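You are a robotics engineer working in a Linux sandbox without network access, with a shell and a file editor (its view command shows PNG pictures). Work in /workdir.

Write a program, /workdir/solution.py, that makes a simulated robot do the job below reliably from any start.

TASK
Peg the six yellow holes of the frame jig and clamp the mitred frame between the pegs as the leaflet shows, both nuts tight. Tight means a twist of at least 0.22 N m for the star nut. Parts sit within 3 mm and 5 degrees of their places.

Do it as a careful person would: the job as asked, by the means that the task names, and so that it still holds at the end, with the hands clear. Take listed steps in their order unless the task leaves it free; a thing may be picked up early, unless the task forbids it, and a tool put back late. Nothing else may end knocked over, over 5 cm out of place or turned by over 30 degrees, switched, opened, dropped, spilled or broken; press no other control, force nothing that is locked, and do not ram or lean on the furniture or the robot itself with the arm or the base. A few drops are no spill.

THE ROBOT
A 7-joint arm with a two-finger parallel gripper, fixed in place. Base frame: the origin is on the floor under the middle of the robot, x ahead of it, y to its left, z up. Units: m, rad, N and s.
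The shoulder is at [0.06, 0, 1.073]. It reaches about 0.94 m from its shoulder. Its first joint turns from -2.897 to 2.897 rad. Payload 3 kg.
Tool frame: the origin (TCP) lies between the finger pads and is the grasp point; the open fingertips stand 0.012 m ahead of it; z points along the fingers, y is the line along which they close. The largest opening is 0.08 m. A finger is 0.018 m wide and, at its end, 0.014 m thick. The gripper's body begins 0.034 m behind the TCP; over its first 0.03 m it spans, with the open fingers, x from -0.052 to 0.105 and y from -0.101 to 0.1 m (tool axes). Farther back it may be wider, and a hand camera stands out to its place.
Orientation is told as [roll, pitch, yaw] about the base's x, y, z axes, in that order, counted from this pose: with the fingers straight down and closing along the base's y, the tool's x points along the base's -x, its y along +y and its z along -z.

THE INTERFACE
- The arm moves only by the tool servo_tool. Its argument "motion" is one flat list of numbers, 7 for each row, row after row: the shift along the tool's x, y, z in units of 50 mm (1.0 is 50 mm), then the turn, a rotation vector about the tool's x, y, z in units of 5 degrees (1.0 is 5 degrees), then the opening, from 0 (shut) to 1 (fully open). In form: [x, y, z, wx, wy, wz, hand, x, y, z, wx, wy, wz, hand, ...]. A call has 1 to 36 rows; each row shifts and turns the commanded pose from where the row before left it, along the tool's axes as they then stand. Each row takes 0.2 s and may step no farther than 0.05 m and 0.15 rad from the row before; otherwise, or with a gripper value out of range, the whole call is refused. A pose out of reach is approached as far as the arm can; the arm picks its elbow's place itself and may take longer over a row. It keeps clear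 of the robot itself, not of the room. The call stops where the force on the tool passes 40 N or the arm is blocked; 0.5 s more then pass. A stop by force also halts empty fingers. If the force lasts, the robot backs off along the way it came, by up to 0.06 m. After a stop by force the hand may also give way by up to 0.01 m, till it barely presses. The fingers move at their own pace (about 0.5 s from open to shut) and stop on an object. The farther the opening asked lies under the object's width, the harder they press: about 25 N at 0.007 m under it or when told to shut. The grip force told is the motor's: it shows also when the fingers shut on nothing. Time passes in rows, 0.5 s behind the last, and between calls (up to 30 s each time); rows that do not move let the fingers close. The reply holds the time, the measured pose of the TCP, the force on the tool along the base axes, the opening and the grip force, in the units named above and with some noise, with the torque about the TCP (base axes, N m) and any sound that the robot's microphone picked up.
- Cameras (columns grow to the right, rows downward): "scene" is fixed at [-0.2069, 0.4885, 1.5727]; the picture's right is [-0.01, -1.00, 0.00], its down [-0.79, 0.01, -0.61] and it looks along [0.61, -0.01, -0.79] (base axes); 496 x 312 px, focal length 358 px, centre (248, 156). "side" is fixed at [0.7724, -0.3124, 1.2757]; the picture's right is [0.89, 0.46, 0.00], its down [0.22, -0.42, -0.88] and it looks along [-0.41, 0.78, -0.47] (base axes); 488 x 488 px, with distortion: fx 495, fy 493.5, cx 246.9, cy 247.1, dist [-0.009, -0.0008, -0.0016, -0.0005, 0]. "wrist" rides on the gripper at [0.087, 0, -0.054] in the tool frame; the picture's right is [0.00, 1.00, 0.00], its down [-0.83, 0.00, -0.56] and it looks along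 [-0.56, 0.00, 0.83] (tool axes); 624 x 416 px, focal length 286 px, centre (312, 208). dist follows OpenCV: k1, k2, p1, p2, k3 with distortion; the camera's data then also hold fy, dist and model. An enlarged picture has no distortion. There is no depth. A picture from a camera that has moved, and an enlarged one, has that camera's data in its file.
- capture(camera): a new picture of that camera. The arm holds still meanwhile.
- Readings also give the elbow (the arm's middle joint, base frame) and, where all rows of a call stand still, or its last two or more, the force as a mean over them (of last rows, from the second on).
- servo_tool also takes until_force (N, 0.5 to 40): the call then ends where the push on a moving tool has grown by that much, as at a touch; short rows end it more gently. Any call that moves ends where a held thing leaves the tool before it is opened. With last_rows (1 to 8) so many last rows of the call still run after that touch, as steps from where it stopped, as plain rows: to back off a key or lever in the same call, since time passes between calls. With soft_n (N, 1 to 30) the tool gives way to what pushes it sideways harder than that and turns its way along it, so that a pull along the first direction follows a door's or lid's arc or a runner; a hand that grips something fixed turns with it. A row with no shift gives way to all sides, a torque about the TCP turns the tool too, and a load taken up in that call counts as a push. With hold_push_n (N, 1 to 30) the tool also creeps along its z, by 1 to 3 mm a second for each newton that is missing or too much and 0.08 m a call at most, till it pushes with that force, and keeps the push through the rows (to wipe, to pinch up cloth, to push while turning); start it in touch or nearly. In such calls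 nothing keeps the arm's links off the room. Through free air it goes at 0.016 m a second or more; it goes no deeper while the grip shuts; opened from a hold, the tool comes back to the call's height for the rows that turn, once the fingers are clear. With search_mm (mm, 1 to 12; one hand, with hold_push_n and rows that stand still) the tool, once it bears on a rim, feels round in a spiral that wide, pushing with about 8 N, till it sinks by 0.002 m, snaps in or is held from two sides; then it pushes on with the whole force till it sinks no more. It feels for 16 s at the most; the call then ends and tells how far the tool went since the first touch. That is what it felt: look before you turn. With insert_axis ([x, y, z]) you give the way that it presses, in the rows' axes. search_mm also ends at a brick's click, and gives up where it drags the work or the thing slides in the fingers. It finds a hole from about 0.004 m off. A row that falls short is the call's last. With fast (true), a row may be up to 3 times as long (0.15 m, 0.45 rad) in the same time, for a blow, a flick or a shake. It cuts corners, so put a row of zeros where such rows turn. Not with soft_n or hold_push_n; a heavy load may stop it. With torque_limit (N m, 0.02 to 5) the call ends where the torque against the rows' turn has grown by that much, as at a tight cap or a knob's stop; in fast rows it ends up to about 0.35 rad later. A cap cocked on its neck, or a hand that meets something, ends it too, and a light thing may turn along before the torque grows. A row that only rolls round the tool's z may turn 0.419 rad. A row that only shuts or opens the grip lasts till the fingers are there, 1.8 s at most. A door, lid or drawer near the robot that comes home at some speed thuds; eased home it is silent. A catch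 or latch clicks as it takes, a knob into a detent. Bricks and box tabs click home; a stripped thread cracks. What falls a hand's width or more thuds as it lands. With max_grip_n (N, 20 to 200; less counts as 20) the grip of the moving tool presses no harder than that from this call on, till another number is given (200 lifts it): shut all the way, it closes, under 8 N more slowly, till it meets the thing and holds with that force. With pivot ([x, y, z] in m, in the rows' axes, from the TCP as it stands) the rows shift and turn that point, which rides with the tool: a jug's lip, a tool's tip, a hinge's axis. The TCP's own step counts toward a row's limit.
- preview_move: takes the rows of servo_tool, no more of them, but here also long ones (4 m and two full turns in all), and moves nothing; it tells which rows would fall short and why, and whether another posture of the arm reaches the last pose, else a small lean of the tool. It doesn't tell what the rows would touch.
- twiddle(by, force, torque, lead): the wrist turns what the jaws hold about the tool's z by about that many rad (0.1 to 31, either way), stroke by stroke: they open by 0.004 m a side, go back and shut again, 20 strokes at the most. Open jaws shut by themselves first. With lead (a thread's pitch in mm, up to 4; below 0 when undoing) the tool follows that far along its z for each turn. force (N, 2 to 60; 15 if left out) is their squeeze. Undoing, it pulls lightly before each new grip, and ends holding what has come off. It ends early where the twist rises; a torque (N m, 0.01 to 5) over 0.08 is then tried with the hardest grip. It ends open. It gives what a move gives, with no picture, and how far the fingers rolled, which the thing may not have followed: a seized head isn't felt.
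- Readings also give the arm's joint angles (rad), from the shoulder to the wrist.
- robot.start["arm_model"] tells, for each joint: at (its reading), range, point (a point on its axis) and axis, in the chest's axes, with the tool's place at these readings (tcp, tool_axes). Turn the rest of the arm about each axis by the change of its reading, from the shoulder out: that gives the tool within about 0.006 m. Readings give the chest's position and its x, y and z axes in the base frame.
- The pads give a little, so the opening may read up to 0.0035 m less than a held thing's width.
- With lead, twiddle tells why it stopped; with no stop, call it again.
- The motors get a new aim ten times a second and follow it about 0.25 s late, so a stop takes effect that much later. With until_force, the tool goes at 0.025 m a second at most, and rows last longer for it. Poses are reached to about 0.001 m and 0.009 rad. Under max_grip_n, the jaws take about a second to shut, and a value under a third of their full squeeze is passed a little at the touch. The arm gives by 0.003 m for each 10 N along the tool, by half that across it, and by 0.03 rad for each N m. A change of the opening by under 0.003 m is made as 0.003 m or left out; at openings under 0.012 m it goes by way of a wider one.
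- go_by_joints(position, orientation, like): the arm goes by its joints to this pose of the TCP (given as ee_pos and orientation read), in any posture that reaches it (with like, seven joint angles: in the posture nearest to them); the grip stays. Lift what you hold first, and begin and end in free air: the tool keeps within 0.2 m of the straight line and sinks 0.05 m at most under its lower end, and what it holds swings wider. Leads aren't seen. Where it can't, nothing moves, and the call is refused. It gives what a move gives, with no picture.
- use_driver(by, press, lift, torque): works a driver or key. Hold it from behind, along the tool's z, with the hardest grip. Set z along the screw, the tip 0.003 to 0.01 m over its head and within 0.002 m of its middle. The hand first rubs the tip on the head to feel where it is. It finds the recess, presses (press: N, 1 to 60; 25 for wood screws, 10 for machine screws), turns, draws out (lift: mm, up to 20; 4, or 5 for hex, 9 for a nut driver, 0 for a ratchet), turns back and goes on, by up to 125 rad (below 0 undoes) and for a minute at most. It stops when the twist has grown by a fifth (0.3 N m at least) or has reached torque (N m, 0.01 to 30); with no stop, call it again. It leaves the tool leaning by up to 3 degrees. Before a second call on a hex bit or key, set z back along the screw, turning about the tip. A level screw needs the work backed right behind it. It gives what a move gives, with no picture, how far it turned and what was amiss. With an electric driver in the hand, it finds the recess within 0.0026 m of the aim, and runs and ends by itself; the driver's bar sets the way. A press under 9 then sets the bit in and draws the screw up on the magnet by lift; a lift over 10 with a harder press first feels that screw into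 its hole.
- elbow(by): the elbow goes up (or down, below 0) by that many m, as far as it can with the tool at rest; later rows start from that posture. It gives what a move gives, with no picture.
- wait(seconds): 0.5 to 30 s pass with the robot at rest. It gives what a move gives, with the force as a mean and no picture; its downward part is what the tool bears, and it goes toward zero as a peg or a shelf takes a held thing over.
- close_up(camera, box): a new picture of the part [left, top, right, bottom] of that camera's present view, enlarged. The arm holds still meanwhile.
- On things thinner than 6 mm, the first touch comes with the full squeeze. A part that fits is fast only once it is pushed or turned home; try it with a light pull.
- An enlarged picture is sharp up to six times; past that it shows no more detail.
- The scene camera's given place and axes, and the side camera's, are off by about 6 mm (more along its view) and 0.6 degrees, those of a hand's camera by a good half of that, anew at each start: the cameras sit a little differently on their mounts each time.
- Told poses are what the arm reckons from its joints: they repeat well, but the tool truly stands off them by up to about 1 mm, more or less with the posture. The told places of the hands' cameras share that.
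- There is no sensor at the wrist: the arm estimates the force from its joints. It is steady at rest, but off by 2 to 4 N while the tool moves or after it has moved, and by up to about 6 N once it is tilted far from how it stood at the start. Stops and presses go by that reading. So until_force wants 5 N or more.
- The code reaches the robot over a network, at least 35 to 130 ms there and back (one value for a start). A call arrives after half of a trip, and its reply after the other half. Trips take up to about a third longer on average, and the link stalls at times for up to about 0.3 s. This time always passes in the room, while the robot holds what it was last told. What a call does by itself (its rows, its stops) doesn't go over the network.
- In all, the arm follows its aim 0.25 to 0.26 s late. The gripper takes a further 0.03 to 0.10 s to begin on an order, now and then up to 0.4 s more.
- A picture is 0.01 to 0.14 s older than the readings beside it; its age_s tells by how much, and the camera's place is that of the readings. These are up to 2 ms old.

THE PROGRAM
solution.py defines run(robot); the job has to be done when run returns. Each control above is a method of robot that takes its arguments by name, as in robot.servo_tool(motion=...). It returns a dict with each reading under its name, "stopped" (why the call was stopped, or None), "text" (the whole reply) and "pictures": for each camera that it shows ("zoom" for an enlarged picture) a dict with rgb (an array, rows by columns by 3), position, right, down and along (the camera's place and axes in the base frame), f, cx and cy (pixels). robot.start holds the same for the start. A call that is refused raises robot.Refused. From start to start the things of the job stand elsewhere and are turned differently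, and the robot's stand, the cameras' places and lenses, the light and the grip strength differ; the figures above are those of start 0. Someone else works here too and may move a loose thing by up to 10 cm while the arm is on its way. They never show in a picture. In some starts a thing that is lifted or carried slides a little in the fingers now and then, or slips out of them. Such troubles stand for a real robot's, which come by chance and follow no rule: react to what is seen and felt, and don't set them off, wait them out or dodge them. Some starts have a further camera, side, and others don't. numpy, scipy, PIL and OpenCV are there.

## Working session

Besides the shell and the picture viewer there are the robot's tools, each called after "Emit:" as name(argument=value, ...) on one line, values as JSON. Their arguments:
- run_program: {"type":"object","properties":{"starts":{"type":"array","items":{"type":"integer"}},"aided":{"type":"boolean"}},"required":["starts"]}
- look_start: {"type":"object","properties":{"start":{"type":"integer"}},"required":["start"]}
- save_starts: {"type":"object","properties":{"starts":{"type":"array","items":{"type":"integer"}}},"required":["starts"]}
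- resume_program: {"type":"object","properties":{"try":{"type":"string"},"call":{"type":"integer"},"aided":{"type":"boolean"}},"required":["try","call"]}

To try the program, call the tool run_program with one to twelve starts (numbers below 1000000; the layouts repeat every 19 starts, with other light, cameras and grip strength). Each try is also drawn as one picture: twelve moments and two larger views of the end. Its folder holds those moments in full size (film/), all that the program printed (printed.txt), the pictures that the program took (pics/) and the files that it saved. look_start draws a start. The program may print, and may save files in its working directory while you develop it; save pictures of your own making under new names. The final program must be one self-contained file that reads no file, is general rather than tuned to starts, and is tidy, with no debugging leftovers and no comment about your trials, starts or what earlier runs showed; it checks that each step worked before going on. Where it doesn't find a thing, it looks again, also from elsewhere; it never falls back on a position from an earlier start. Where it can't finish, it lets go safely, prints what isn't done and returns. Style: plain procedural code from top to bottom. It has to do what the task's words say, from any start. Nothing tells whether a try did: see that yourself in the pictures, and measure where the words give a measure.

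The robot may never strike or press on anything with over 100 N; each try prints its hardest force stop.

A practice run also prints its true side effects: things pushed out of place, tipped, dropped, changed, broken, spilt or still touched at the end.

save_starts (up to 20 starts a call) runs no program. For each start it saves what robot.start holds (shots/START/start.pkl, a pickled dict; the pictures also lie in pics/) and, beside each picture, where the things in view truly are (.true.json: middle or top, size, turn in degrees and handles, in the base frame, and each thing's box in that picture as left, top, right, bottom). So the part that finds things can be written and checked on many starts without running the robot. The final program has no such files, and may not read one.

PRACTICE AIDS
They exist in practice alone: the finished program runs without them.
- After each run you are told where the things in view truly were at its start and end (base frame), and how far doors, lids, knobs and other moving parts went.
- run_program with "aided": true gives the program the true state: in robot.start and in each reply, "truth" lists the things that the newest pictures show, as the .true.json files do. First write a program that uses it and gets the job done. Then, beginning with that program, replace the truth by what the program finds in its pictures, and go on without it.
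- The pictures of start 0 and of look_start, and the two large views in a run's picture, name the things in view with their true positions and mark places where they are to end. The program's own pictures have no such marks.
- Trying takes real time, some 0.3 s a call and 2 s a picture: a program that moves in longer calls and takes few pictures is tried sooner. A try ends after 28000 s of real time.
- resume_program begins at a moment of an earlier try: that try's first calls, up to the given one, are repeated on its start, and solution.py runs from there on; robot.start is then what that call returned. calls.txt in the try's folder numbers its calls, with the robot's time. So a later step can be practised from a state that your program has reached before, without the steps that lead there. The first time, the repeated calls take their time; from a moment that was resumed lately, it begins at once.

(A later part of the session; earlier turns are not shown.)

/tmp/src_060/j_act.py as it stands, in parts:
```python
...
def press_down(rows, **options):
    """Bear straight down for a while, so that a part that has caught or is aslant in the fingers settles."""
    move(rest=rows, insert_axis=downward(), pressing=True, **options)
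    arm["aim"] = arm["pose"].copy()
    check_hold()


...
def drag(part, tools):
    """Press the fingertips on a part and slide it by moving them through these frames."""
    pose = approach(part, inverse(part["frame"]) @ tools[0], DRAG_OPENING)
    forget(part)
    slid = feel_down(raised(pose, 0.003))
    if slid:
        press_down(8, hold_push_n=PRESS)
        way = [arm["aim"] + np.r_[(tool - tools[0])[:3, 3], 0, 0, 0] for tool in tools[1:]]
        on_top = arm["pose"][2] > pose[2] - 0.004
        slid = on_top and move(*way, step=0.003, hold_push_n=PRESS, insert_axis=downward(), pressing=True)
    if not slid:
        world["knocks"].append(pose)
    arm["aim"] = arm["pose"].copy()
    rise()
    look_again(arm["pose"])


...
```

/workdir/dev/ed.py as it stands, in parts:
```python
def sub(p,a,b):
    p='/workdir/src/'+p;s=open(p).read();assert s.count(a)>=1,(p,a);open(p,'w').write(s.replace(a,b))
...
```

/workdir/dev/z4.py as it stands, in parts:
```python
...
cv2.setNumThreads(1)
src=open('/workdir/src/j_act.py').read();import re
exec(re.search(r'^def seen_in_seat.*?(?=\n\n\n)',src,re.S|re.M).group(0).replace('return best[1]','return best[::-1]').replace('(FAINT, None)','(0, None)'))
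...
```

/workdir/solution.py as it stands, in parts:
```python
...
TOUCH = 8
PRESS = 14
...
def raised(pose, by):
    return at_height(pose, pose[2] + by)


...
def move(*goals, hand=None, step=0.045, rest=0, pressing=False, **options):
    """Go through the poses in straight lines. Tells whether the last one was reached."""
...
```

```bash
cd /workdir; grep -B2 -A2 "passed its limit" runs/05[0-7]_start*/log.txt | cut -c1-420 | head -40; echo; grep -h "twidd" runs/061_start101[34]/log.txt | cut -c1-520; grep -c "passed its limit" runs/0[0-4]*_start*/log.txt | grep -v ":0" | wc -l;  grep "passed its limit" runs/0[0-5]*_start*/log.txt | grep twidd | cut -c1-400
```

```text
runs/050_start52/log.txt-[186 t279]     servo 1  [0.4015, -0.0025, 0.8113] [0.004, -0.002, -0.63] F [-1.4, 0.0, -0.3] T [0.04, -0.04, -0.09] o 0.0294 J [0.34, 0.08, -0.3, 2.89, 0.14, 0.17, 0.52]  
runs/050_start52/log.txt-[187 t280]     servo 10 {'until_force': 8} [0.4012, -0.0029, 0.775] [0.002, -0.003, -0.63] F [-2.7, 0.7, -0.6] T [-0.05, -0.18, -0.05] o 0.0294 J [0.17, 0.24, -0.08, 2.85, 0.37, 0.05, 0.35]  
runs/050_start52/log.txt:[188 t282]     servo 8 {'hold_push_n': 14} [0.4006, -0.0022, 0.7721] [0.002, -0.002, -0.63] F [-2.6, 0.3, 1.9] T [0.05, -0.02, -0.03] o 0.0294 J [0.16, 0.25, -0.07, 2.85, 0.38, 0.04, 0.34] {'stopped': 'stopped in row 2: the force on the tool passed its limit at 40 N (the readings are from after the stop); the commanded pose is now the measured one'} 
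runs/050_start52/log.txt-[189 t283]     servo 21 {'hold_push_n': 14} [0.3787, -0.0465, 0.7719] [0.0, -0.003, -0.63] F [-1.2, 7.7, 14.2] T [-0.2, 0.4, -0.14] o 0.0288 J [-0.03, 0.23, -0.01, 2.9, 0.37, 0.0, 0.21]  
runs/050_start52/log.txt-[190 t288]     servo 3  [0.3776, -0.0477, 0.8173] [0.002, -0.003, -0.63] F [-1.0, -1.9, -2.9] T [0.14, 0.0, -0.15] o 0.0294 J [0.22, 0.01, -0.36, 2.96, 0.02, 0.17, 0.47]  
--
runs/050_start56/log.txt-[248 t361]     servo 1  [0.513, 0.0612, 0.808] [0.0, 0.002, 2.777] F [1.1, 0.5, -0.2] T [-0.03, 0.06, -0.05] o 0.0307 J [-0.14, 0.3, 0.24, 2.53, -0.22, 0.33, -2.48]  
runs/050_start56/log.txt-[249 t362]     servo 10 {'until_force': 8} [0.5123, 0.061, 0.7706] [0.0, 0.0, 2.777] F [0.9, -1.0, -0.2] T [0.16, 0.21, -0.13] o 0.0307 J [-0.07, 0.41, 0.15, 2.5, -0.26, 0.24, -2.46]  
runs/050_start56/log.txt:[250 t364]     servo 8 {'hold_push_n': 14} [0.512, 0.0608, 0.7686] [0.0, 0.0, 2.777] F [0.3, -0.7, 1.6] T [0.13, 0.12, -0.07] o 0.0307 J [-0.06, 0.41, 0.15, 2.5, -0.26, 0.24, -2.45] {'stopped': 'stopped in row 2: the force on the tool passed its limit at 40 N (the readings are from after the stop); the commanded pose is now the measured one'} 
runs/050_start56/log.txt-[251 t365]     servo 20 {'hold_push_n': 14} [0.4691, 0.0782, 0.7684] [0.0, 0.007, 2.777] F [6.9, -4.0, 12.6] T [0.09, 0.56, -0.06] o 0.0307 J [0.0, 0.36, 0.12, 2.63, -0.29, 0.16, -2.37]  
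runs/050_start56/log.txt-[252 t370]     servo 3  [0.4653, 0.0784, 0.8119] [-0.002, 0.0, 2.777] F [0.6, 0.1, -0.9] T [0.01, 0.04, -0.18] o 0.0307 J [-0.1, 0.2, 0.26, 2.67, -0.18, 0.28, -2.45]  
--
runs/056_start70/log.txt-[324 t508]     servo 1  [0.2604, 0.4695, 0.8123] [0.0, 0.0, 2.499] F [-0.5, 0.1, 1.2] T [0.12, -0.22, 0.32] o 0.0305 J [0.87, 0.39, 0.27, 2.35, -0.25, 0.43, -1.16]  
runs/056_start70/log.txt-[325 t508]     servo 10 {'until_force': 8} [0.2606, 0.4698, 0.7755] [0.0, 0.0, 2.499] F [-0.4, 0.5, -0.2] T [0.06, -0.22, 0.41] o 0.0305 J [0.9, 0.49, 0.22, 2.32, -0.3, 0.36, -1.12]  
runs/056_start70/log.txt:[326 t511]     servo 8 {'hold_push_n': 14} [0.2607, 0.4696, 0.7722] [0.0, 0.0, 2.499] F [0.8, -1.5, 0.5] T [0.27, -0.05, 0.23] o 0.0305 J [0.9, 0.5, 0.22, 2.32, -0.31, 0.35, -1.11] {'stopped': 'stopped in row 3: the force on the tool passed its limit at 40 N (the readings are from after the stop); the commanded pose is now the measured one'} 
runs/056_start70/log.txt-[327 t512]     servo 25 {'hold_push_n': 14} [0.2341, 0.4182, 0.7723] [-0.002, -0.002, 2.499] F [2.5, 3.4, 12.4] T [-0.09, 0.16, 0.07] o 0.0301 J [0.9, 0.4, 0.21, 2.51, -0.34, 0.25, -1.08]  
runs/056_start70/log.txt-[328 t518]     servo 3  [0.2327, 0.4157, 0.8164] [0.0, 0.0, 2.499] F [0.4, -0.1, -0.4] T [0.1, 0.0, 0.1] o 0.0305 J [0.82, 0.26, 0.32, 2.55, -0.24, 0.35, -1.15]  
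--
runs/056_start73/log.txt-[269 t417]     servo 10 {'until_force': 8} [0.3023, 0.315, 0.7699] [0.005, 0.0, 1.089] F [0.1, 1.1, 0.4] T [-0.09, 0.12, 0.06] o 0.03 J [0.97, 0.32, -0.03, 2.69, 0.12, 0.13, -0.26]  
runs/056_start73/log.txt-[270 t420]     servo 8 {'hold_push_n': 14} [0.3023, 0.315, 0.768] [0.0, 0.0, 1.088] F [-1.3, -1.9, 11.9] T [-0.23, 0.08, -0.1] o 0.0297 J [0.98, 0.33, -0.04, 2.69, 0.11, 0.13, -0.26]  
runs/056_start73/log.txt:[271 t422]     servo 36 {'hold_push_n': 14} [0.2488, 0.347, 0.7682] [0.0, 0.002, 1.089] F [1.0, -0.7, 1.0] T [0.12, 0.12, 0.05] o 0.03 J [1.15, 0.32, -0.05, 2.7, 0.12, 0.13, -0.1] {'stopped': 'stopped in row 28: the force on the tool passed its limit at 40 N (the readings are from after the stop); the commanded pose is now the measured one'} 
runs/056_start73/log.txt-[272 t428]     servo 3  [0.2483, 0.347, 0.8186] [-0.002, 0.0, 1.087] F [1.3, 1.2, 0.1] T [-0.08, 0.28, -0.07] o 0.03 J [1.19, 0.14, -0.1, 2.73, 0.05, 0.27, -0.05]  
runs/056_start73/log.txt-[272 t429] LOOK AGAIN

[246 t388]     twidd 0 {'by': 31, 'lead': 1.25, 'torque': 0.4} [0.3991, 0.4428, 0.8363] [-0.01, -0.018, -1.501] F [0.9, -1.2, -0.1] T [0.08, -0.11, 0.1] o 0.0512 J [1.57, 0.52, -0.64, 2.15, 0.51, 0.64, 2.07] {'fingers rolled': 19.024, 'strokes': 7} 
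[247 t452]     twidd 0 {'by': 31, 'lead': 1.25, 'torque': 0.4} [0.3994, 0.4413, 0.834] [-0.023, -0.012, -1.51] F [-2.0, 0.1, 0.5] T [0.06, -0.34, 0.05] o 0.0512 J [1.56, 0.52, -0.63, 2.15, 0.53, 0.65, 2.06] {'fingers rolled': 15.708, 'strokes': 6} 
[248 t515]     twidd 0 {'by': 31, 'lead': 1.25, 'torque': 0.4} [0.3988, 0.4416, 0.8333] [0.004, 0.017, 0.791] F [-0.7, -0.9, 0.4] T [0.21, -0.18, 0.04] o 0.0512 J [0.97, 0.42, -0.05, 2.18, 0.05, 0.56, 0.09] {'stopped': 'the twist at the wrist rose to the torque asked for', 'fingers rolled': 4.66, 'strokes': 6} 
[263 t596]     twidd 0 {'by': 31, 'lead': 1.25, 'torque': 0.4} [0.4557, 0.3855, 0.8363] [0.0, -0.007, -1.642] F [-0.8, -1.2, -0.9] T [0.3, -0.25, 0.11] o 0.0514 J [1.42, 0.5, -0.63, 2.18, 0.5, 0.61, 2.07] {'fingers rolled': 17.104, 'strokes': 6} 
[264 t659]     twidd 0 {'by': 31, 'lead': 1.25, 'torque': 0.4} [0.4556, 0.3854, 0.8338] [0.005, -0.009, -1.66] F [0.3, -0.9, 1.2] T [0.23, -0.13, 0.05] o 0.0493 J [1.44, 0.51, -0.64, 2.18, 0.53, 0.61, 2.08] {'fingers rolled': 15.708, 'strokes': 6} 
[265 t722]     twidd 0 {'by': 31, 'lead': 1.25, 'torque': 0.4} [0.4559, 0.3856, 0.8327] [0.0, 0.014, 1.105] F [1.9, -1.0, 0.6] T [0.3, 0.05, -0.01] o 0.0501 J [0.74, 0.41, 0.04, 2.2, -0.03, 0.55, -0.31] {'stopped': 'the twist at the wrist rose to the torque asked for', 'fingers rolled': 5.428, 'strokes': 5} 
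[233 t331]     twidd 0 {'by': 31, 'lead': 1.25, 'torque': 0.4} [0.4342, 0.4073, 0.8372] [0.012, -0.002, -1.501] F [-0.3, -0.6, 1.1] T [0.1, -0.18, 0.01] o 0.0513 J [1.34, 0.45, -0.49, 2.2, 0.38, 0.56, 2.07] {'fingers rolled': 16.93, 'strokes': 6} 
[234 t395]     twidd 0 {'by': 31, 'lead': 1.25, 'torque': 0.4} [0.4348, 0.406, 0.8336] [-0.004, -0.002, -1.511] F [-0.9, 0.8, -0.1] T [-0.12, -0.23, -0.03] o 0.051 J [1.34, 0.46, -0.49, 2.19, 0.4, 0.57, 2.06] {'fingers rolled': 15.708, 'strokes': 6} 
[235 t458]     twidd 0 {'by': 31, 'lead': 1.25, 'torque': 0.4} [0.4351, 0.406, 0.8321] [0.0, -0.002, -0.19] F [-0.1, -0.3, 0.0] T [-0.11, -0.11, 0.0] o 0.051 J [0.95, 0.41, -0.12, 2.21, 0.09, 0.52, 0.95] {'stopped': 'the twist at the wrist rose to the torque asked for', 'fingers rolled': 5.445, 'strokes': 5} 
[248 t518]     twidd 0 {'by': 31, 'lead': 1.25, 'torque': 0.4} [0.4912, 0.3502, 0.8374] [-0.014, 0.004, -1.669] F [-0.2, 1.4, 0.0] T [-0.1, -0.11, -0.05] o 0.0513 J [1.17, 0.46, -0.47, 2.18, 0.39, 0.59, 2.08] {'fingers rolled': 18.151, 'strokes': 7} 
[249 t582]     twidd 0 {'by': 31, 'lead': 1.25, 'torque': 0.4} [0.4911, 0.3493, 0.8342] [0.0, 0.012, -1.681] F [-1.4, 1.0, 0.8] T [-0.11, -0.23, -0.02] o 0.051 J [1.19, 0.46, -0.48, 2.19, 0.42, 0.56, 2.07] {'fingers rolled': 15.708, 'strokes': 6} 
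[250 t646]     twidd 0 {'by': 31, 'lead': 1.25, 'torque': 0.4} [0.4909, 0.3496, 0.8338] [0.0, 0.002, -0.382] F [-0.9, 0.1, 0.7] T [-0.16, -0.1, 0.06] o 0.051 J [0.85, 0.41, -0.16, 2.2, 0.13, 0.54, 0.97] {'stopped': 'the twist at the wrist rose to the torque asked for', 'fingers rolled': 5.707, 'strokes': 5} 
17
runs/036_start45/log.txt:[236 t492]     twidd 0 {'by': 31, 'lead': 1.25, 'torque': 0.4} [0.4355, 0.406, 0.8351] [0.007, 0.004, -1.068] F [-1.1, -1.4, 0.2] T [0.15, 0.23, 0.02] o 0.0324 J [1.31, 0.45, -0.47, 2.2, 0.38, 0.56, 1.63] {'stopped': 'the force on the tool passed its limit at 40 N (the readings are from after the stop); the commanded pose is now the measured one', 'fingers rolled': 5.603, 
```

```bash
cd /workdir; for r in 060_start1013 061_start1013; do echo "== $r"; awk '{d=$2-p; p=$2; if($4=="capture") printf "\n#%s C ", $1; else printf "%s%.1f ", ($4=="servo_tool"?"":substr($4,1,1)), d}' runs/$r/calls.txt | tail -n +11 | paste -sd'|' | fold -w 230; done; grep -n "PICK\|hold_push" runs/061_start1013/log.txt | cut -c1-90
```

```text
== 060_start1013
#20 C 9.6 |#22 C 0.9 2.6 1.0 1.2 1.9 |#28 C 0.8 1.9 7.8 1.3 1.2 |#34 C 2.3 |#36 C 0.8 2.7 1.0 1.2 1.6 |#42 C 0.9 2.0 7.8 1.0 1.3 |#48 C 1.8 |#50 C 0.9 2.6 1.0 1.2 3.2 |#56 C 0.8 2.6 1.1 1.2 |#61 C 2.1 |#63 C 0.8 2.6 1.1 1.2 3.2 |#
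69 C 0.8 2.6 1.1 1.2 |#74 C 3.6 |#76 C 0.8 2.6 1.1 1.2 3.1 |#82 C 0.8 2.6 1.0 1.3 |#87 C 3.4 |#89 C 0.9 2.6 1.0 1.3 3.5 |#95 C 0.9 1.7 7.3 1.0 1.2 |#101 C 4.0 |#103 C 0.9 2.6 1.0 1.2 4.4 |#109 C 0.9 2.6 1.2 1.5 1.3 3.4 |#116 C 2.9
 |#118 C 0.8 2.7 1.0 1.2 4.5 |#124 C 0.9 2.6 1.2 1.1 1.2 3.2 |#131 C 1.3 |#133 C 2.2 |#135 C 3.7 |#137 C 3.2 |#139 C 0.9 2.6 1.1 1.2 3.9 |#145 C 1.0 2.0 2.2 1.9 1.6 2.2 2.3 1.0 1.2 |#155 C 3.8 |#157 C 0.8 2.7 1.0 4.2 1.3 1.0 1.8 |
#165 C 2.3 |#167 C 3.7 |#169 C 7.5 |#171 C 0.8 2.7 1.0 1.2 4.1 |#177 C 0.8 2.9 1.3 1.2 e1.4 5.8 |#184 C 0.8 2.8 1.1 1.2 6.9 |#190 C 1.1 2.0 2.2 1.9 1.6 2.2 2.2 1.1 1.2 |#200 C 5.7 |#202 C e1.3 2.2 |#205 C 3.7 |#207 C 4.4 |#209 C 0
.8 2.6 1.1 1.2 e1.3 4.1 |#216 C 0.8 2.5 1.4 1.4 |#221 C 3.4 |#223 C 0.8 2.7 1.0 1.2 3.7 |#229 C 0.9 2.6 1.0 1.3 |#234 C e1.3 1.6 |#237 C 2.2 |#239 C 3.6 |#241 C 5.6 |#243 C 0.9 2.6 1.5 1.2 2.7 |#249 C 0.8 2.5 t64.7 t62.3 t35.3 0.8
 1.2 4.7 |#258 C 0.9 2.6 1.9 1.2 e1.2 2.2 |#265 C 0.9 2.5 t63.1 t62.2 t44.3 0.9 1.2 1.6 |#274 C 2.3 |#276 C 3.6 |#278 C 1.8 
== 061_start1013
#20 C 9.4 |#22 C 0.8 2.7 1.0 1.2 2.0 |#28 C 0.9 2.4 1.6 1.2 |#33 C 2.5 |#35 C 0.9 2.6 1.0 1.3 2.7 |#41 C 0.8 2.5 1.4 1.2 |#46 C 1.9 |#48 C 0.9 2.6 1.0 1.2 3.2 |#54 C 0.9 2.4 1.0 1.2 |#59 C 2.2 |#61 C 0.9 2.6 1.0 1.4 3.4 |#67 C 0.8
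 2.4 1.1 1.2 |#72 C 2.4 |#74 C 0.8 2.7 1.0 1.2 3.6 |#80 C 0.8 2.7 1.4 1.2 |#85 C 2.4 |#87 C 0.9 2.6 1.0 1.2 3.6 |#93 C 0.9 2.6 1.0 1.3 |#98 C 3.9 |#100 C 0.8 2.6 1.1 1.2 4.4 |#106 C 0.9 2.6 1.2 1.5 1.3 3.4 |#113 C 2.9 |#115 C 0.9 
2.6 1.0 1.2 4.6 |#121 C 0.8 2.7 1.2 1.0 1.2 3.3 |#128 C 1.6 |#130 C 2.3 |#132 C 3.7 |#134 C 3.4 |#136 C 0.9 2.6 1.0 1.2 4.0 |#142 C 1.1 2.0 2.2 1.9 1.6 2.2 2.2 1.1 1.2 |#152 C 4.0 |#154 C 0.8 2.7 2.2 4.2 1.2 1.1 1.6 |#162 C 2.2 |#
164 C 3.7 |#166 C 7.6 |#168 C 0.8 2.7 1.0 1.2 4.1 |#174 C 0.9 2.8 1.3 1.2 6.1 |#180 C 0.8 2.7 1.0 1.2 6.9 |#186 C 1.1 2.0 2.2 1.9 1.7 2.2 2.2 1.1 1.2 |#196 C 5.8 |#198 C 2.2 |#200 C 3.6 |#202 C 4.6 |#204 C 0.9 2.6 1.1 1.2 e1.1 4.2
 |#211 C 0.8 2.5 1.3 1.2 |#216 C 6.3 |#218 C 0.8 2.6 1.1 1.3 6.0 |#224 C 0.8 2.5 1.0 1.2 |#229 C 1.3 |#231 C 2.3 |#233 C 3.7 |#235 C 5.6 |#237 C 1.0 2.6 1.6 1.2 2.5 |#243 C 0.9 2.5 t64.3 t62.4 t44.7 0.8 1.3 3.8 |#252 C 0.8 2.7 1.5
 1.2 e1.1 2.3 |#259 C 0.8 2.0 17.6 t63.6 t63.0 t44.8 0.9 1.2 1.7 |#269 C 2.2 |#271 C 3.7 |#273 C 1.8 
14:[20 t25] PICK peg (-194.5 -44.1 -8.1 0 0 0) grip (0 0 13 0 0 135) 0.041
29:[33 t48] PICK peg (-194.5 -139.8 -8.2 0 0 0) grip (0 0 13 0 0 135) 0.041
44:[46 t66] PICK peg (-194.6 99.8 -8.1 0 0 0) grip (0 0 13 0 0 135) 0.041
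59:[59 t82] PICK peg (-194.5 51.9 -8.2 0 0 0) grip (0 0 13 0 0 135) 0.041
74:[72 t100] PICK peg (-194.6 -91.9 -8.2 0 0 0) grip (0 0 13 0 0 135) 0.041
89:[85 t118] PICK peg (-194.5 3.9 -8.2 0 0 0) grip (0 0 13 0 0 135) 0.041
105:[98 t136] PICK long tube (-254.9 80.4 -30.1 0 0 87.8) grip (0 0 7 0 0 0) 0.03600000000
122:[113 t161] PICK long tube (-314.7 101.4 -29.9 0 0 86.9) grip (8 0 7 0 0 0) 0.036000000
145:[134 t193] PICK short tube (-317.7 -107.7 -30.4 0 0 104.5) grip (24 0 9 0 0 0) 0.03600
170:[157 t229]     servo 8 {'hold_push_n': 14} [0.2796, 0.3344, 0.7723] [0.0, 0.0, 0.895] 
171:[158 t231]     servo 18 {'hold_push_n': 14} [0.2389, 0.3449, 0.7723] [0.0, -0.004, 0.8
183:[166 t246] PICK short tube (-84.2 -183.9 -30.3 0 0 6.6) grip (0 0 9 0 0 180) 0.0360000
198:[178 t270] PICK short tube (-275 -125 -30 0 0 90) grip (20 0 9 0 6.9 0) 0.036000000000
226:[202 t316] PICK bridge (309.4 122.3 -32.5 0 0 11.9) grip (12 0 8.9 0 14.3 0) 0.038
242:[216 t338] PICK bridge (89 -154.2 -32.7 0 0 34.2) grip (-20 0 8.9 -22.4 0 178.6) 0.038
267:[235 t370] PICK nut (202.3 20.6 -28.9 0 0 37.4) grip (0 0 5 0 0 120) 0.047009856485934
285:[250 t562] PICK nut (286.4 3.1 -29.1 0 0 -16.4) grip (0 0 5 0 0 0) 0.04700985648593497
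297:[262 t578]     servo 3 {'hold_push_n': 8, 'search_mm': 4} [0.4551, 0.3856, 0.8393] [0.
```

```bash
cd /workdir; cat > /tmp/e2.py <<'EOF'
exec(open('dev/ed.py').read())
sub('j_act.py', '''    if slid:
        press_down(8, hold_push_n=PRESS)
''', '''    if slid:
        move(raised(pose, -0.003), step=0.001, until_force=TOUCH, pressing=True)
        press_down(8, hold_push_n=PRESS)
''')
EOF
python /tmp/e2.py; ./build.sh final; rm -rf /tmp/src_062; cp -r src /tmp/src_062; cp solution.py /tmp/solution_062.py; diff /tmp/solution_060.py solution.py
```

```text
2164 solution.py
1837a1838
>         move(raised(pose, -0.003), step=0.001, until_force=TOUCH, pressing=True)
```

Emit:
run_program(starts=[1020,1021,1022,1023,1024,1025,1026,1027,1028,1032])

```text
start 1020: the program ran to its end; ended at 854 s after 349 calls; force stops 0; side effects: none; picture: runs/062_start1020/film.png
truly, at the start (base frame, m): locating peg middle [0.191, 0.453, 0.772], turned -45.0 degrees; locating peg middle [0.225, 0.486, 0.772], turned -45.0 degrees; locating peg middle [0.259, 0.52, 0.772], turned -45.0 degrees; locating peg middle [0.293, 0.554, 0.772], turned -45.0 degrees; locating peg middle [0.327, 0.588, 0.772], turned -45.0 degrees; locating peg middle [0.361, 0.622, 0.772], turned -45.0 degrees; long mitred tube middle [0.344, 0.697, 0.75], turned 42.0 degrees; long mitred tube middle [0.294, 0.748, 0.75], turned 42.0 degrees; short mitred tube middle [0.185, 0.577, 0.75], turned 64.0 degrees; short mitred tube middle [0.095, 0.572, 0.75], turned 42.0 degrees; clamp bridge middle [0.561, 0.205, 0.748], turned -147.0 degrees; clamp bridge middle [0.676, 0.386, 0.748], turned -152.0 degrees; star nut middle [0.598, 0.305, 0.751], turned -72.0 degrees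; star nut middle [0.643, 0.231, 0.751], turned -39.0 degrees; pointed upright middle [0.624, 0.115, 0.752], turned -45.0 degrees; left fixture clamp lever middle [0.712, -0.011, 0.892], turned to 98.0 degrees (shut 0.0, open 98.0)
truly, at the end (base frame, m): locating peg middle [0.481, 0.325, 0.788], turned -34.0 degrees; locating peg middle [0.41, 0.325, 0.788], turned -43.0 degrees; locating peg middle [0.339, 0.396, 0.788], turned -45.0 degrees; locating peg middle [0.446, 0.502, 0.788], turned -44.0 degrees; locating peg middle [0.375, 0.502, 0.788], turned -44.0 degrees; locating peg middle [0.516, 0.431, 0.788], turned -44.0 degrees; long mitred tube middle [0.464, 0.452, 0.79], turned 135.0 degrees; long mitred tube middle [0.391, 0.378, 0.79], turned -44.0 degrees; short mitred tube middle [0.481, 0.351, 0.801], turned 17.0 degrees; short mitred tube middle [0.373, 0.468, 0.79], turned -135.0 degrees; clamp bridge middle [0.4, 0.442, 0.808], turned -45.0 degrees; clamp bridge middle [0.456, 0.386, 0.808], turned 135.0 degrees; star nut middle [0.4, 0.442, 0.827], turned -87.0 degrees; star nut middle [0.456, 0.385, 0.827], turned -95.0 degrees; leaflet middle [0.606, 0.744, 0.873], turned -44.0 degrees; pointed upright middle [0.624, 0.115, 0.752], turned -45.0 degrees
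truly, parts that move: left fixture clamp lever turns from 0 (shut) to 98 (open) degrees: 98 at the start, 98 to 98 on the way, 98 at the end; welding arm turns from 0 (shut) to 50 (open) degrees: 0 at the start, 0 to 0 on the way, 0 at the end; left fixture clamp plunger slides from -1 (shut) to 14 (open) mm: 12.1 at the start, 12.1 to 12.1 on the way, 12.1 at the end
Trying again: the long tube is not in its place.
Trying again: the nut is not where it was.
Not done: 1 of 2 short tubes are seen in place.

start 1021: the program ran to its end; ended at 743 s after 280 calls; force stops 0; side effects: none; picture: runs/062_start1021/film.png
truly, at the start (base frame, m): locating peg middle [0.405, 0.085, 0.772], turned -90.0 degrees; locating peg middle [0.453, 0.085, 0.772], turned -90.0 degrees; locating peg middle [0.501, 0.085, 0.772], turned -90.0 degrees; locating peg middle [0.549, 0.085, 0.772], turned -90.0 degrees; locating peg middle [0.597, 0.085, 0.772], turned -90.0 degrees; locating peg middle [0.645, 0.085, 0.772], turned -90.0 degrees; long mitred tube middle [0.635, 0.133, 0.75], turned 0.0 degrees; long mitred tube middle [0.597, 0.184, 0.75], turned -4.0 degrees; short mitred tube middle [0.403, -0.003, 0.75], turned -126.0 degrees; short mitred tube middle [0.445, 0.178, 0.75], turned -88.0 degrees; clamp bridge middle [0.455, -0.338, 0.748], turned -10.0 degrees; clamp bridge middle [0.685, -0.288, 0.748], turned 18.0 degrees; star nut middle [0.513, -0.302, 0.751], turned -81.0 degrees; star nut middle [0.603, -0.35, 0.751], turned -112.0 degrees; grill rod middle [0.45, 0.275, 0.76], turned 0.0 degrees; grill rod middle [0.45, 0.315, 0.76], turned 0.0 degrees
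truly, at the end (base frame, m): locating peg middle [0.52, -0.21, 0.788], turned -89.0 degrees; locating peg middle [0.47, -0.16, 0.788], turned -90.0 degrees; locating peg middle [0.62, -0.06, 0.788], turned -90.0 degrees; locating peg middle [0.57, -0.01, 0.788], turned -91.0 degrees; locating peg middle [0.62, -0.16, 0.788], turned -90.0 degrees; locating peg middle [0.47, -0.06, 0.788], turned -90.0 degrees; long mitred tube middle [0.598, -0.11, 0.79], turned 90.0 degrees; long mitred tube middle [0.493, -0.11, 0.79], turned -90.0 degrees; short mitred tube middle [0.544, -0.187, 0.79], turned 0.0 degrees; short mitred tube middle [0.544, -0.032, 0.79], turned 180.0 degrees; clamp bridge middle [0.545, -0.15, 0.808], turned -90.0 degrees; clamp bridge middle [0.545, -0.07, 0.808], turned 90.0 degrees; star nut middle [0.545, -0.07, 0.827], turned -133.0 degrees; star nut middle [0.545, -0.15, 0.827], turned -142.0 degrees; leaflet middle [0.878, -0.028, 0.873], turned -88.0 degrees
truly, parts that move: left fixture clamp lever turns from 0 (shut) to 98 (open) degrees: 98 at the start, 98 to 98 on the way, 98 at the end; left fixture clamp plunger slides from -1 (shut) to 14 (open) mm: 12.1 at the start, 12.1 to 12.1 on the way, 12.1 at the end
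The frame is clamped in the jig and both nuts are tight.

start 1022: the program ran to its end; ended at 923 s after 365 calls; force stops 0; side effects: none; picture: runs/062_start1022/film.png
truly, at the start (base frame, m): locating peg middle [0.156, 0.417, 0.772], turned -45.0 degrees; locating peg middle [0.19, 0.451, 0.772], turned -45.0 degrees; locating peg middle [0.223, 0.485, 0.772], turned -45.0 degrees; locating peg middle [0.257, 0.519, 0.772], turned -45.0 degrees; locating peg middle [0.291, 0.553, 0.772], turned -45.0 degrees; locating peg middle [0.325, 0.587, 0.772], turned -45.0 degrees; long mitred tube middle [0.243, 0.574, 0.75], turned 48.0 degrees; long mitred tube middle [0.183, 0.654, 0.75], turned -126.0 degrees; short mitred tube middle [0.267, 0.322, 0.75], turned -34.0 degrees; short mitred tube middle [0.369, 0.699, 0.75], turned 157.0 degrees; clamp bridge middle [0.393, 0.151, 0.748], turned 45.0 degrees; clamp bridge middle [0.724, 0.234, 0.748], turned -137.0 degrees; star nut middle [0.474, 0.214, 0.751], turned -139.0 degrees; star nut middle [0.572, 0.242, 0.751], turned -171.0 degrees; leaflet middle [0.634, 0.528, 0.873], turned -44.0 degrees
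truly, at the end (base frame, m): locating peg middle [0.41, 0.467, 0.788], turned -45.0 degrees; locating peg middle [0.446, 0.29, 0.788], turned -41.0 degrees; locating peg middle [0.481, 0.396, 0.788], turned -44.0 degrees; locating peg middle [0.339, 0.467, 0.788], turned -44.0 degrees; locating peg middle [0.375, 0.29, 0.788], turned -45.0 degrees; locating peg middle [0.304, 0.36, 0.788], turned -45.0 degrees; long mitred tube middle [0.429, 0.416, 0.79], turned 135.0 degrees; long mitred tube middle [0.355, 0.341, 0.79], turned -45.0 degrees; short mitred tube middle [0.447, 0.324, 0.79], turned 45.0 degrees; short mitred tube middle [0.338, 0.433, 0.79], turned -135.0 degrees; clamp bridge middle [0.364, 0.406, 0.808], turned 135.0 degrees; clamp bridge middle [0.42, 0.35, 0.808], turned -45.0 degrees; star nut middle [0.421, 0.35, 0.827], turned 147.0 degrees; star nut middle [0.364, 0.407, 0.827], turned 153.0 degrees; leaflet middle [0.634, 0.528, 0.873], turned -44.0 degrees
truly, parts that move: left fixture clamp lever turns from 0 (shut) to 98 (open) degrees: 98 at the start, 98 to 98 on the way, 98 at the end; left fixture clamp plunger slides from -1 (shut) to 14 (open) mm: 12.1 at the start, 12.1 to 12.1 on the way, 12.1 at the end
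Trying again: the peg slipped out of the fingers.
Trying again: the peg slipped out of the fingers.
Trying again: the short tube slipped out of the fingers.
Trying again: the short tube slipped out of the fingers.
The frame is clamped in the jig and both nuts are tight.

start 1023: the program ran to its end; ended at 763 s after 279 calls; force stops 0; side effects: none; picture: runs/062_start1023/film.png
truly, at the start (base frame, m): locating peg middle [0.156, 0.488, 0.772], turned -45.0 degrees; locating peg middle [0.19, 0.522, 0.772], turned -45.0 degrees; locating peg middle [0.223, 0.556, 0.772], turned -45.0 degrees; locating peg middle [0.257, 0.59, 0.772], turned -45.0 degrees; locating peg middle [0.291, 0.624, 0.772], turned -45.0 degrees; locating peg middle [0.325, 0.658, 0.772], turned -45.0 degrees; long mitred tube middle [0.269, 0.67, 0.75], turned 48.0 degrees; long mitred tube middle [0.23, 0.767, 0.75], turned -133.0 degrees; short mitred tube middle [0.126, 0.54, 0.75], turned 48.0 degrees; short mitred tube middle [0.125, 0.635, 0.75], turned -154.0 degrees; clamp bridge middle [0.302, 0.314, 0.748], turned -117.0 degrees; clamp bridge middle [0.454, 0.207, 0.748], turned -96.0 degrees; star nut middle [0.566, 0.312, 0.751], turned -46.0 degrees; star nut middle [0.654, 0.382, 0.751], turned -124.0 degrees; grill rod middle [0.053, 0.654, 0.76], turned 45.0 degrees; grill rod middle [0.025, 0.682, 0.76], turned 45.0 degrees
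truly, at the end (base frame, m): locating peg middle [0.339, 0.538, 0.788], turned -45.0 degrees; locating peg middle [0.375, 0.36, 0.788], turned -43.0 degrees; locating peg middle [0.41, 0.538, 0.788], turned -44.0 degrees; locating peg middle [0.304, 0.431, 0.788], turned -45.0 degrees; locating peg middle [0.481, 0.467, 0.788], turned -45.0 degrees; locating peg middle [0.446, 0.361, 0.788], turned -44.0 degrees; long mitred tube middle [0.429, 0.486, 0.79], turned 135.0 degrees; long mitred tube middle [0.355, 0.412, 0.79], turned -45.0 degrees; short mitred tube middle [0.447, 0.394, 0.79], turned 45.0 degrees; short mitred tube middle [0.338, 0.504, 0.79], turned -135.0 degrees; clamp bridge middle [0.421, 0.421, 0.808], turned -45.0 degrees; clamp bridge middle [0.364, 0.478, 0.808], turned -45.0 degrees; star nut middle [0.364, 0.477, 0.827], turned -97.0 degrees; star nut middle [0.421, 0.421, 0.827], turned -149.0 degrees; leaflet middle [0.55, 0.697, 0.873], turned -41.0 degrees
truly, parts that move: left fixture clamp lever turns from 0 (shut) to 98 (open) degrees: 98 at the start, 98 to 98 on the way, 98 at the end; left fixture clamp plunger slides from -1 (shut) to 14 (open) mm: 12.1 at the start, 12.1 to 12.1 on the way, 12.1 at the end
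Trying again: the peg slipped out of the fingers.
The frame is clamped in the jig and both nuts are tight.

start 1024: the program ran to its end; ended at 746 s after 266 calls; force stops 0; side effects: none; picture: runs/062_start1024/film.png
truly, at the start (base frame, m): locating peg middle [0.262, 0.453, 0.772], turned -45.0 degrees; locating peg middle [0.296, 0.486, 0.772], turned -45.0 degrees; locating peg middle [0.33, 0.52, 0.772], turned -45.0 degrees; locating peg middle [0.363, 0.554, 0.772], turned -45.0 degrees; locating peg middle [0.397, 0.588, 0.772], turned -45.0 degrees; locating peg middle [0.431, 0.622, 0.772], turned -45.0 degrees; long mitred tube middle [0.703, 0.432, 0.75], turned 92.0 degrees; long mitred tube middle [0.346, 0.644, 0.75], turned -122.0 degrees; short mitred tube middle [0.6, 0.582, 0.75], turned 124.0 degrees; short mitred tube middle [0.175, 0.536, 0.75], turned 46.0 degrees; clamp bridge middle [0.323, 0.372, 0.748], turned 98.0 degrees; clamp bridge middle [0.576, 0.203, 0.748], turned -164.0 degrees; star nut middle [0.632, 0.26, 0.751], turned 174.0 degrees; star nut middle [0.723, 0.295, 0.751], turned -62.0 degrees
truly, at the end (base frame, m): locating peg middle [0.41, 0.396, 0.788], turned -45.0 degrees; locating peg middle [0.481, 0.325, 0.788], turned -43.0 degrees; locating peg middle [0.552, 0.325, 0.788], turned -44.0 degrees; locating peg middle [0.516, 0.502, 0.788], turned -45.0 degrees; locating peg middle [0.445, 0.502, 0.788], turned -44.0 degrees; locating peg middle [0.587, 0.431, 0.788], turned -45.0 degrees; long mitred tube middle [0.536, 0.451, 0.79], turned 135.0 degrees; long mitred tube middle [0.461, 0.377, 0.79], turned -45.0 degrees; short mitred tube middle [0.444, 0.469, 0.79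], turned -135.0 degrees; short mitred tube middle [0.553, 0.358, 0.79], turned 45.0 degrees; clamp bridge middle [0.47, 0.441, 0.808], turned 135.0 degrees; clamp bridge middle [0.526, 0.385, 0.808], turned 135.0 degrees; star nut middle [0.527, 0.385, 0.827], turned 151.0 degrees; star nut middle [0.47, 0.442, 0.827], turned -87.0 degrees; leaflet middle [0.682, 0.727, 0.873], turned -48.0 degrees; pointed upright middle [0.695, 0.115, 0.752], turned -45.0 degrees
truly, parts that move: left fixture clamp lever turns from 0 (shut) to 98 (open) degrees: 98 at the start, 98 to 98 on the way, 98 at the end; left fixture clamp plunger slides from -1 (shut) to 14 (open) mm: 12.1 at the start, 12.1 to 12.1 on the way, 12.1 at the end
The frame is clamped in the jig and both nuts are tight.

start 1025: the program ran to its end; ended at 809 s after 310 calls; force stops 0; side effects: none; picture: runs/062_start1025/film.png
truly, at the start (base frame, m): locating peg middle [0.505, 0.235, 0.772], turned -90.0 degrees; locating peg middle [0.553, 0.235, 0.772], turned -90.0 degrees; locating peg middle [0.601, 0.235, 0.772], turned -90.0 degrees; locating peg middle [0.649, 0.235, 0.772], turned -90.0 degrees; locating peg middle [0.697, 0.235, 0.772], turned -90.0 degrees; locating peg middle [0.745, 0.235, 0.772], turned -90.0 degrees; long mitred tube middle [0.73, 0.281, 0.75], turned 1.0 degrees; long mitred tube middle [0.731, 0.339, 0.75], turned -11.0 degrees; short mitred tube middle [0.444, 0.301, 0.75], turned 96.0 degrees; short mitred tube middle [0.564, 0.309, 0.75], turned 1.0 degrees; clamp bridge middle [0.512, 0.061, 0.748], turned -21.0 degrees; clamp bridge middle [0.577, -0.212, 0.748], turned -55.0 degrees; star nut middle [0.692, -0.174,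 0.751], turned 73.0 degrees; star nut middle [0.71, -0.26, 0.751], turned 8.0 degrees; pointed upright middle [0.573, -0.31, 0.752], turned -90.0 degrees
truly, at the end (base frame, m): locating peg middle [0.72, -0.01, 0.788], turned -90.0 degrees; locating peg middle [0.57, 0.09, 0.788], turned -91.0 degrees; locating peg middle [0.72, 0.09, 0.788], turned -90.0 degrees; locating peg middle [0.62, -0.06, 0.788], turned -89.0 degrees; locating peg middle [0.57, -0.01, 0.788], turned -90.0 degrees; locating peg middle [0.67, 0.14, 0.788], turned -90.0 degrees; long mitred tube middle [0.698, 0.04, 0.79], turned 90.0 degrees; long mitred tube middle [0.593, 0.039, 0.79], turned -90.0 degrees; short mitred tube middle [0.644, 0.118, 0.79], turned -180.0 degrees; short mitred tube middle [0.645, -0.037, 0.79], turned 0.0 degrees; clamp bridge middle [0.645, 0.0, 0.808], turned -90.0 degrees; clamp bridge middle [0.645, 0.08, 0.808], turned -90.0 degrees; star nut middle [0.645, 0.08, 0.827], turned 36.0 degrees; star nut middle [0.645, 0.0, 0.827], turned -14.0 degrees; leaflet middle [0.947, 0.121, 0.873], turned -94.0 degrees; pointed upright middle [0.573, -0.31, 0.752], turned -90.0 degrees
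truly, parts that move: left fixture clamp lever turns from 0 (shut) to 98 (open) degrees: 98 at the start, 98 to 98 on the way, 98 at the end; left fixture clamp plunger slides from -1 (shut) to 14 (open) mm: 12.1 at the start, 12.1 to 12.1 on the way, 12.1 at the end
Trying again: the peg slipped out of the fingers.
Trying again: the nut slipped out of the fingers.
The frame is clamped in the jig and both nuts are tight.

start 1026: the program ran to its end; ended at 925 s after 254 calls; force stops 0; side effects: none; picture: runs/062_start1026/film.png
truly, at the start (base frame, m): locating peg middle [0.226, 0.488, 0.772], turned -45.0 degrees; locating peg middle [0.26, 0.522, 0.772], turned -45.0 degrees; locating peg middle [0.294, 0.556, 0.772], turned -45.0 degrees; locating peg middle [0.328, 0.59, 0.772], turned -45.0 degrees; locating peg middle [0.362, 0.624, 0.772], turned -45.0 degrees; locating peg middle [0.396, 0.658, 0.772], turned -45.0 degrees; long mitred tube middle [0.461, 0.684, 0.75], turned 133.0 degrees; long mitred tube middle [0.321, 0.763, 0.75], turned 36.0 degrees; short mitred tube middle [0.259, 0.613, 0.75], turned 46.0 degrees; short mitred tube middle [0.165, 0.628, 0.75], turned 51.0 degrees; clamp bridge middle [0.504, 0.245, 0.748], turned -119.0 degrees; clamp bridge middle [0.577, 0.161, 0.748], turned -21.0 degrees; star nut middle [0.633, 0.364, 0.751], turned -34.0 degrees; star nut middle [0.695, 0.306, 0.751], turned -74.0 degrees
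truly, at the end (base frame, m): locating peg middle [0.375, 0.431, 0.788], turned -45.0 degrees; locating peg middle [0.41, 0.538, 0.788], turned -46.0 degrees; locating peg middle [0.481, 0.538, 0.788], turned -45.0 degrees; locating peg middle [0.445, 0.361, 0.788], turned -45.0 degrees; locating peg middle [0.552, 0.467, 0.788], turned -45.0 degrees; locating peg middle [0.516, 0.361, 0.788], turned -44.0 degrees; long mitred tube middle [0.5, 0.487, 0.79], turned 135.0 degrees; long mitred tube middle [0.426, 0.412, 0.79], turned -45.0 degrees; short mitred tube middle [0.518, 0.395, 0.79], turned 45.0 degrees; short mitred tube middle [0.408, 0.504, 0.79], turned -135.0 degrees; clamp bridge middle [0.434, 0.477, 0.808], turned -45.0 degrees; clamp bridge middle [0.491, 0.421, 0.808], turned -45.0 degrees; star nut middle [0.491, 0.421, 0.827], turned -104.0 degrees; star nut middle [0.435, 0.477, 0.827], turned -83.0 degrees; leaflet middle [0.672, 0.722, 0.873], turned -49.0 degrees; pointed upright middle [0.659, 0.15, 0.752], turned -45.0 degrees
truly, parts that move: left fixture clamp lever turns from 0 (shut) to 98 (open) degrees: 98 at the start, 98 to 98 on the way, 98 at the end; left fixture clamp plunger slides from -1 (shut) to 14 (open) mm: 12.1 at the start, 12.1 to 12.1 on the way, 12.1 at the end
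The frame is clamped in the jig and both nuts are tight.

start 1027: the program ran to its end; ended at 745 s after 286 calls; force stops 0; side effects: none; picture: runs/062_start1027/film.png
truly, at the start (base frame, m): locating peg middle [0.262, 0.382, 0.772], turned -45.0 degrees; locating peg middle [0.296, 0.416, 0.772], turned -45.0 degrees; locating peg middle [0.33, 0.45, 0.772], turned -45.0 degrees; locating peg middle [0.363, 0.484, 0.772], turned -45.0 degrees; locating peg middle [0.397, 0.518, 0.772], turned -45.0 degrees; locating peg middle [0.431, 0.552, 0.772], turned -45.0 degrees; long mitred tube middle [0.363, 0.566, 0.75], turned 46.0 degrees; long mitred tube middle [0.307, 0.606, 0.75], turned -151.0 degrees; short mitred tube middle [0.231, 0.445, 0.75], turned 52.0 degrees; short mitred tube middle [0.168, 0.475, 0.75], turned -127.0 degrees; clamp bridge middle [0.628, 0.485, 0.748], turned -170.0 degrees; clamp bridge middle [0.452, 0.155, 0.748], turned 30.0 degrees; star nut middle [0.564, 0.177, 0.751], turned -161.0 degrees; star nut middle [0.747, 0.25, 0.751], turned -10.0 degrees; grill rod middle [0.131, 0.576, 0.76], turned 45.0 degrees; grill rod middle [0.159, 0.548, 0.76], turned 45.0 degrees
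truly, at the end (base frame, m): locating peg middle [0.41, 0.325, 0.788], turned -46.0 degrees; locating peg middle [0.552, 0.254, 0.788], turned -45.0 degrees; locating peg middle [0.516, 0.431, 0.788], turned -44.0 degrees; locating peg middle [0.587, 0.361, 0.788], turned -45.0 degrees; locating peg middle [0.481, 0.254, 0.788], turned -44.0 degrees; locating peg middle [0.445, 0.432, 0.788], turned -46.0 degrees; long mitred tube middle [0.461, 0.306, 0.79], turned -45.0 degrees; long mitred tube middle [0.535, 0.38, 0.79], turned 135.0 degrees; short mitred tube middle [0.553, 0.288, 0.79], turned 45.0 degrees; short mitred tube middle [0.443, 0.397, 0.79], turned -135.0 degrees; clamp bridge middle [0.527, 0.315, 0.808], turned 135.0 degrees; clamp bridge middle [0.47, 0.371, 0.808], turned 135.0 degrees; star nut middle [0.527, 0.315, 0.827], turned 154.0 degrees; star nut middle [0.47, 0.371, 0.827], turned -30.0 degrees; leaflet middle [0.752, 0.584, 0.873], turned -44.0 degrees; pointed upright middle [0.695, 0.044, 0.752], turned -45.0 degrees
truly, parts that move: left fixture clamp lever turns from 0 (shut) to 98 (open) degrees: 98 at the start, 98 to 98 on the way, 98 at the end; left fixture clamp plunger slides from -1 (shut) to 14 (open) mm: 12.1 at the start, 12.1 to 12.1 on the way, 12.1 at the end
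Trying again: the long tube slipped out of the fingers.
Trying again: the bridge slipped out of the fingers.
The frame is clamped in the jig and both nuts are tight.

start 1028: the program ran to its end; ended at 839 s after 294 calls; force stops 0; side effects: none; picture: runs/062_start1028/film.png
truly, at the start (base frame, m): locating peg middle [0.262, 0.523, 0.772], turned -45.0 degrees; locating peg middle [0.296, 0.557, 0.772], turned -45.0 degrees; locating peg middle [0.33, 0.591, 0.772], turned -45.0 degrees; locating peg middle [0.363, 0.625, 0.772], turned -45.0 degrees; locating peg middle [0.397, 0.659, 0.772], turned -45.0 degrees; locating peg middle [0.431, 0.693, 0.772], turned -45.0 degrees; long mitred tube middle [0.355, 0.688, 0.75], turned 46.0 degrees; long mitred tube middle [0.298, 0.714, 0.75], turned 30.0 degrees; short mitred tube middle [0.372, 0.358, 0.75], turned 160.0 degrees; short mitred tube middle [0.202, 0.612, 0.75], turned 107.0 degrees; clamp bridge middle [0.69, 0.478, 0.748], turned -42.0 degrees; clamp bridge middle [0.648, 0.566, 0.748], turned 35.0 degrees; star nut middle [0.596, 0.331, 0.751], turned -62.0 degrees; star nut middle [0.664, 0.252, 0.751], turned -58.0 degrees; grill rod middle [0.159, 0.689, 0.76], turned 45.0 degrees; grill rod middle [0.131, 0.718, 0.76], turned 45.0 degrees
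truly, at the end (base frame, m): locating peg middle [0.445, 0.573, 0.788], turned -45.0 degrees; locating peg middle [0.481, 0.396, 0.788], turned -45.0 degrees; locating peg middle [0.41, 0.466, 0.788], turned -45.0 degrees; locating peg middle [0.516, 0.573, 0.788], turned -43.0 degrees; locating peg middle [0.587, 0.502, 0.788], turned -45.0 degrees; locating peg middle [0.551, 0.396, 0.788], turned -47.0 degrees; long mitred tube middle [0.536, 0.521, 0.79], turned 134.0 degrees; long mitred tube middle [0.461, 0.448, 0.79], turned -45.0 degrees; short mitred tube middle [0.444, 0.539, 0.79], turned -135.0 degrees; short mitred tube middle [0.554, 0.43, 0.79], turned 44.0 degrees; clamp bridge middle [0.47, 0.513, 0.808], turned -45.0 degrees; clamp bridge middle [0.527, 0.455, 0.808], turned 135.0 degrees; star nut middle [0.47, 0.513, 0.827], turned -83.0 degrees; star nut middle [0.527, 0.456, 0.827], turned -95.0 degrees; leaflet middle [0.714, 0.746, 0.873], turned -52.0 degrees; pointed upright middle [0.695, 0.186, 0.752], turned -45.0 degrees
truly, parts that move: left fixture clamp lever turns from 0 (shut) to 98 (open) degrees: 98 at the start, 98 to 98 on the way, 98 at the end; left fixture clamp plunger slides from -1 (shut) to 14 (open) mm: 12.1 at the start, 12.1 to 12.1 on the way, 12.1 at the end
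Trying again: the short tube slipped out of the fingers.
The frame is clamped in the jig and both nuts are tight.

start 1032: the program ran to its end; ended at 973 s after 406 calls; force stops 0; side effects: none; picture: runs/062_start1032/film.png
truly, at the start (base frame, m): locating peg middle [0.191, 0.453, 0.772], turned -45.0 degrees; locating peg middle [0.225, 0.486, 0.772], turned -45.0 degrees; locating peg middle [0.259, 0.52, 0.772], turned -45.0 degrees; locating peg middle [0.293, 0.554, 0.772], turned -45.0 degrees; locating peg middle [0.327, 0.588, 0.772], turned -45.0 degrees; locating peg middle [0.361, 0.622, 0.772], turned -45.0 degrees; long mitred tube middle [0.304, 0.651, 0.75], turned 43.0 degrees; long mitred tube middle [0.277, 0.708, 0.75], turned 42.0 degrees; short mitred tube middle [0.28, 0.333, 0.75], turned -39.0 degrees; short mitred tube middle [0.127, 0.562, 0.75], turned 59.0 degrees; clamp bridge middle [0.734, 0.281, 0.748], turned -123.0 degrees; clamp bridge middle [0.382, 0.242, 0.748], turned 79.0 degrees; star nut middle [0.586, 0.286, 0.751], turned -36.0 degrees; star nut middle [0.632, 0.213, 0.751], turned -32.0 degrees; leaflet middle [0.67, 0.553, 0.873], turned -46.0 degrees
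truly, at the end (base frame, m): locating peg middle [0.516, 0.432, 0.788], turned -46.0 degrees; locating peg middle [0.481, 0.325, 0.788], turned -44.0 degrees; locating peg middle [0.446, 0.502, 0.788], turned -44.0 degrees; locating peg middle [0.34, 0.396, 0.788], turned -45.0 degrees; locating peg middle [0.41, 0.325, 0.788], turned -45.0 degrees; locating peg middle [0.375, 0.502, 0.788], turned -43.0 degrees; long mitred tube middle [0.391, 0.377, 0.79], turned -45.0 degrees; long mitred tube middle [0.464, 0.452, 0.79], turned 135.0 degrees; short mitred tube middle [0.482, 0.36, 0.79], turned 45.0 degrees; short mitred tube middle [0.373, 0.469, 0.79], turned 45.0 degrees; clamp bridge middle [0.456, 0.386, 0.808], turned -45.0 degrees; clamp bridge middle [0.4, 0.443, 0.808], turned -45.0 degrees; star nut middle [0.4, 0.442, 0.827], turned -26.0 degrees; star nut middle [0.456, 0.385, 0.827], turned -32.0 degrees; leaflet middle [0.67, 0.553, 0.873], turned -46.0 degrees; pointed upright middle [0.624, 0.115, 0.752], turned -45.0 degrees
truly, parts that move: left fixture clamp lever turns from 0 (shut) to 98 (open) degrees: 98 at the start, 98 to 98 on the way, 98 at the end; left fixture clamp plunger slides from -1 (shut) to 14 (open) mm: 12.1 at the start, 12.1 to 12.1 on the way, 12.1 at the end
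Trying again: the long tube slipped out of the fingers.
Trying again: the short tube slipped out of the fingers.
Trying again: the short tube is not where it was.
Trying again: the short tube slipped out of the fingers.
The frame is clamped in the jig and both nuts are tight.
```

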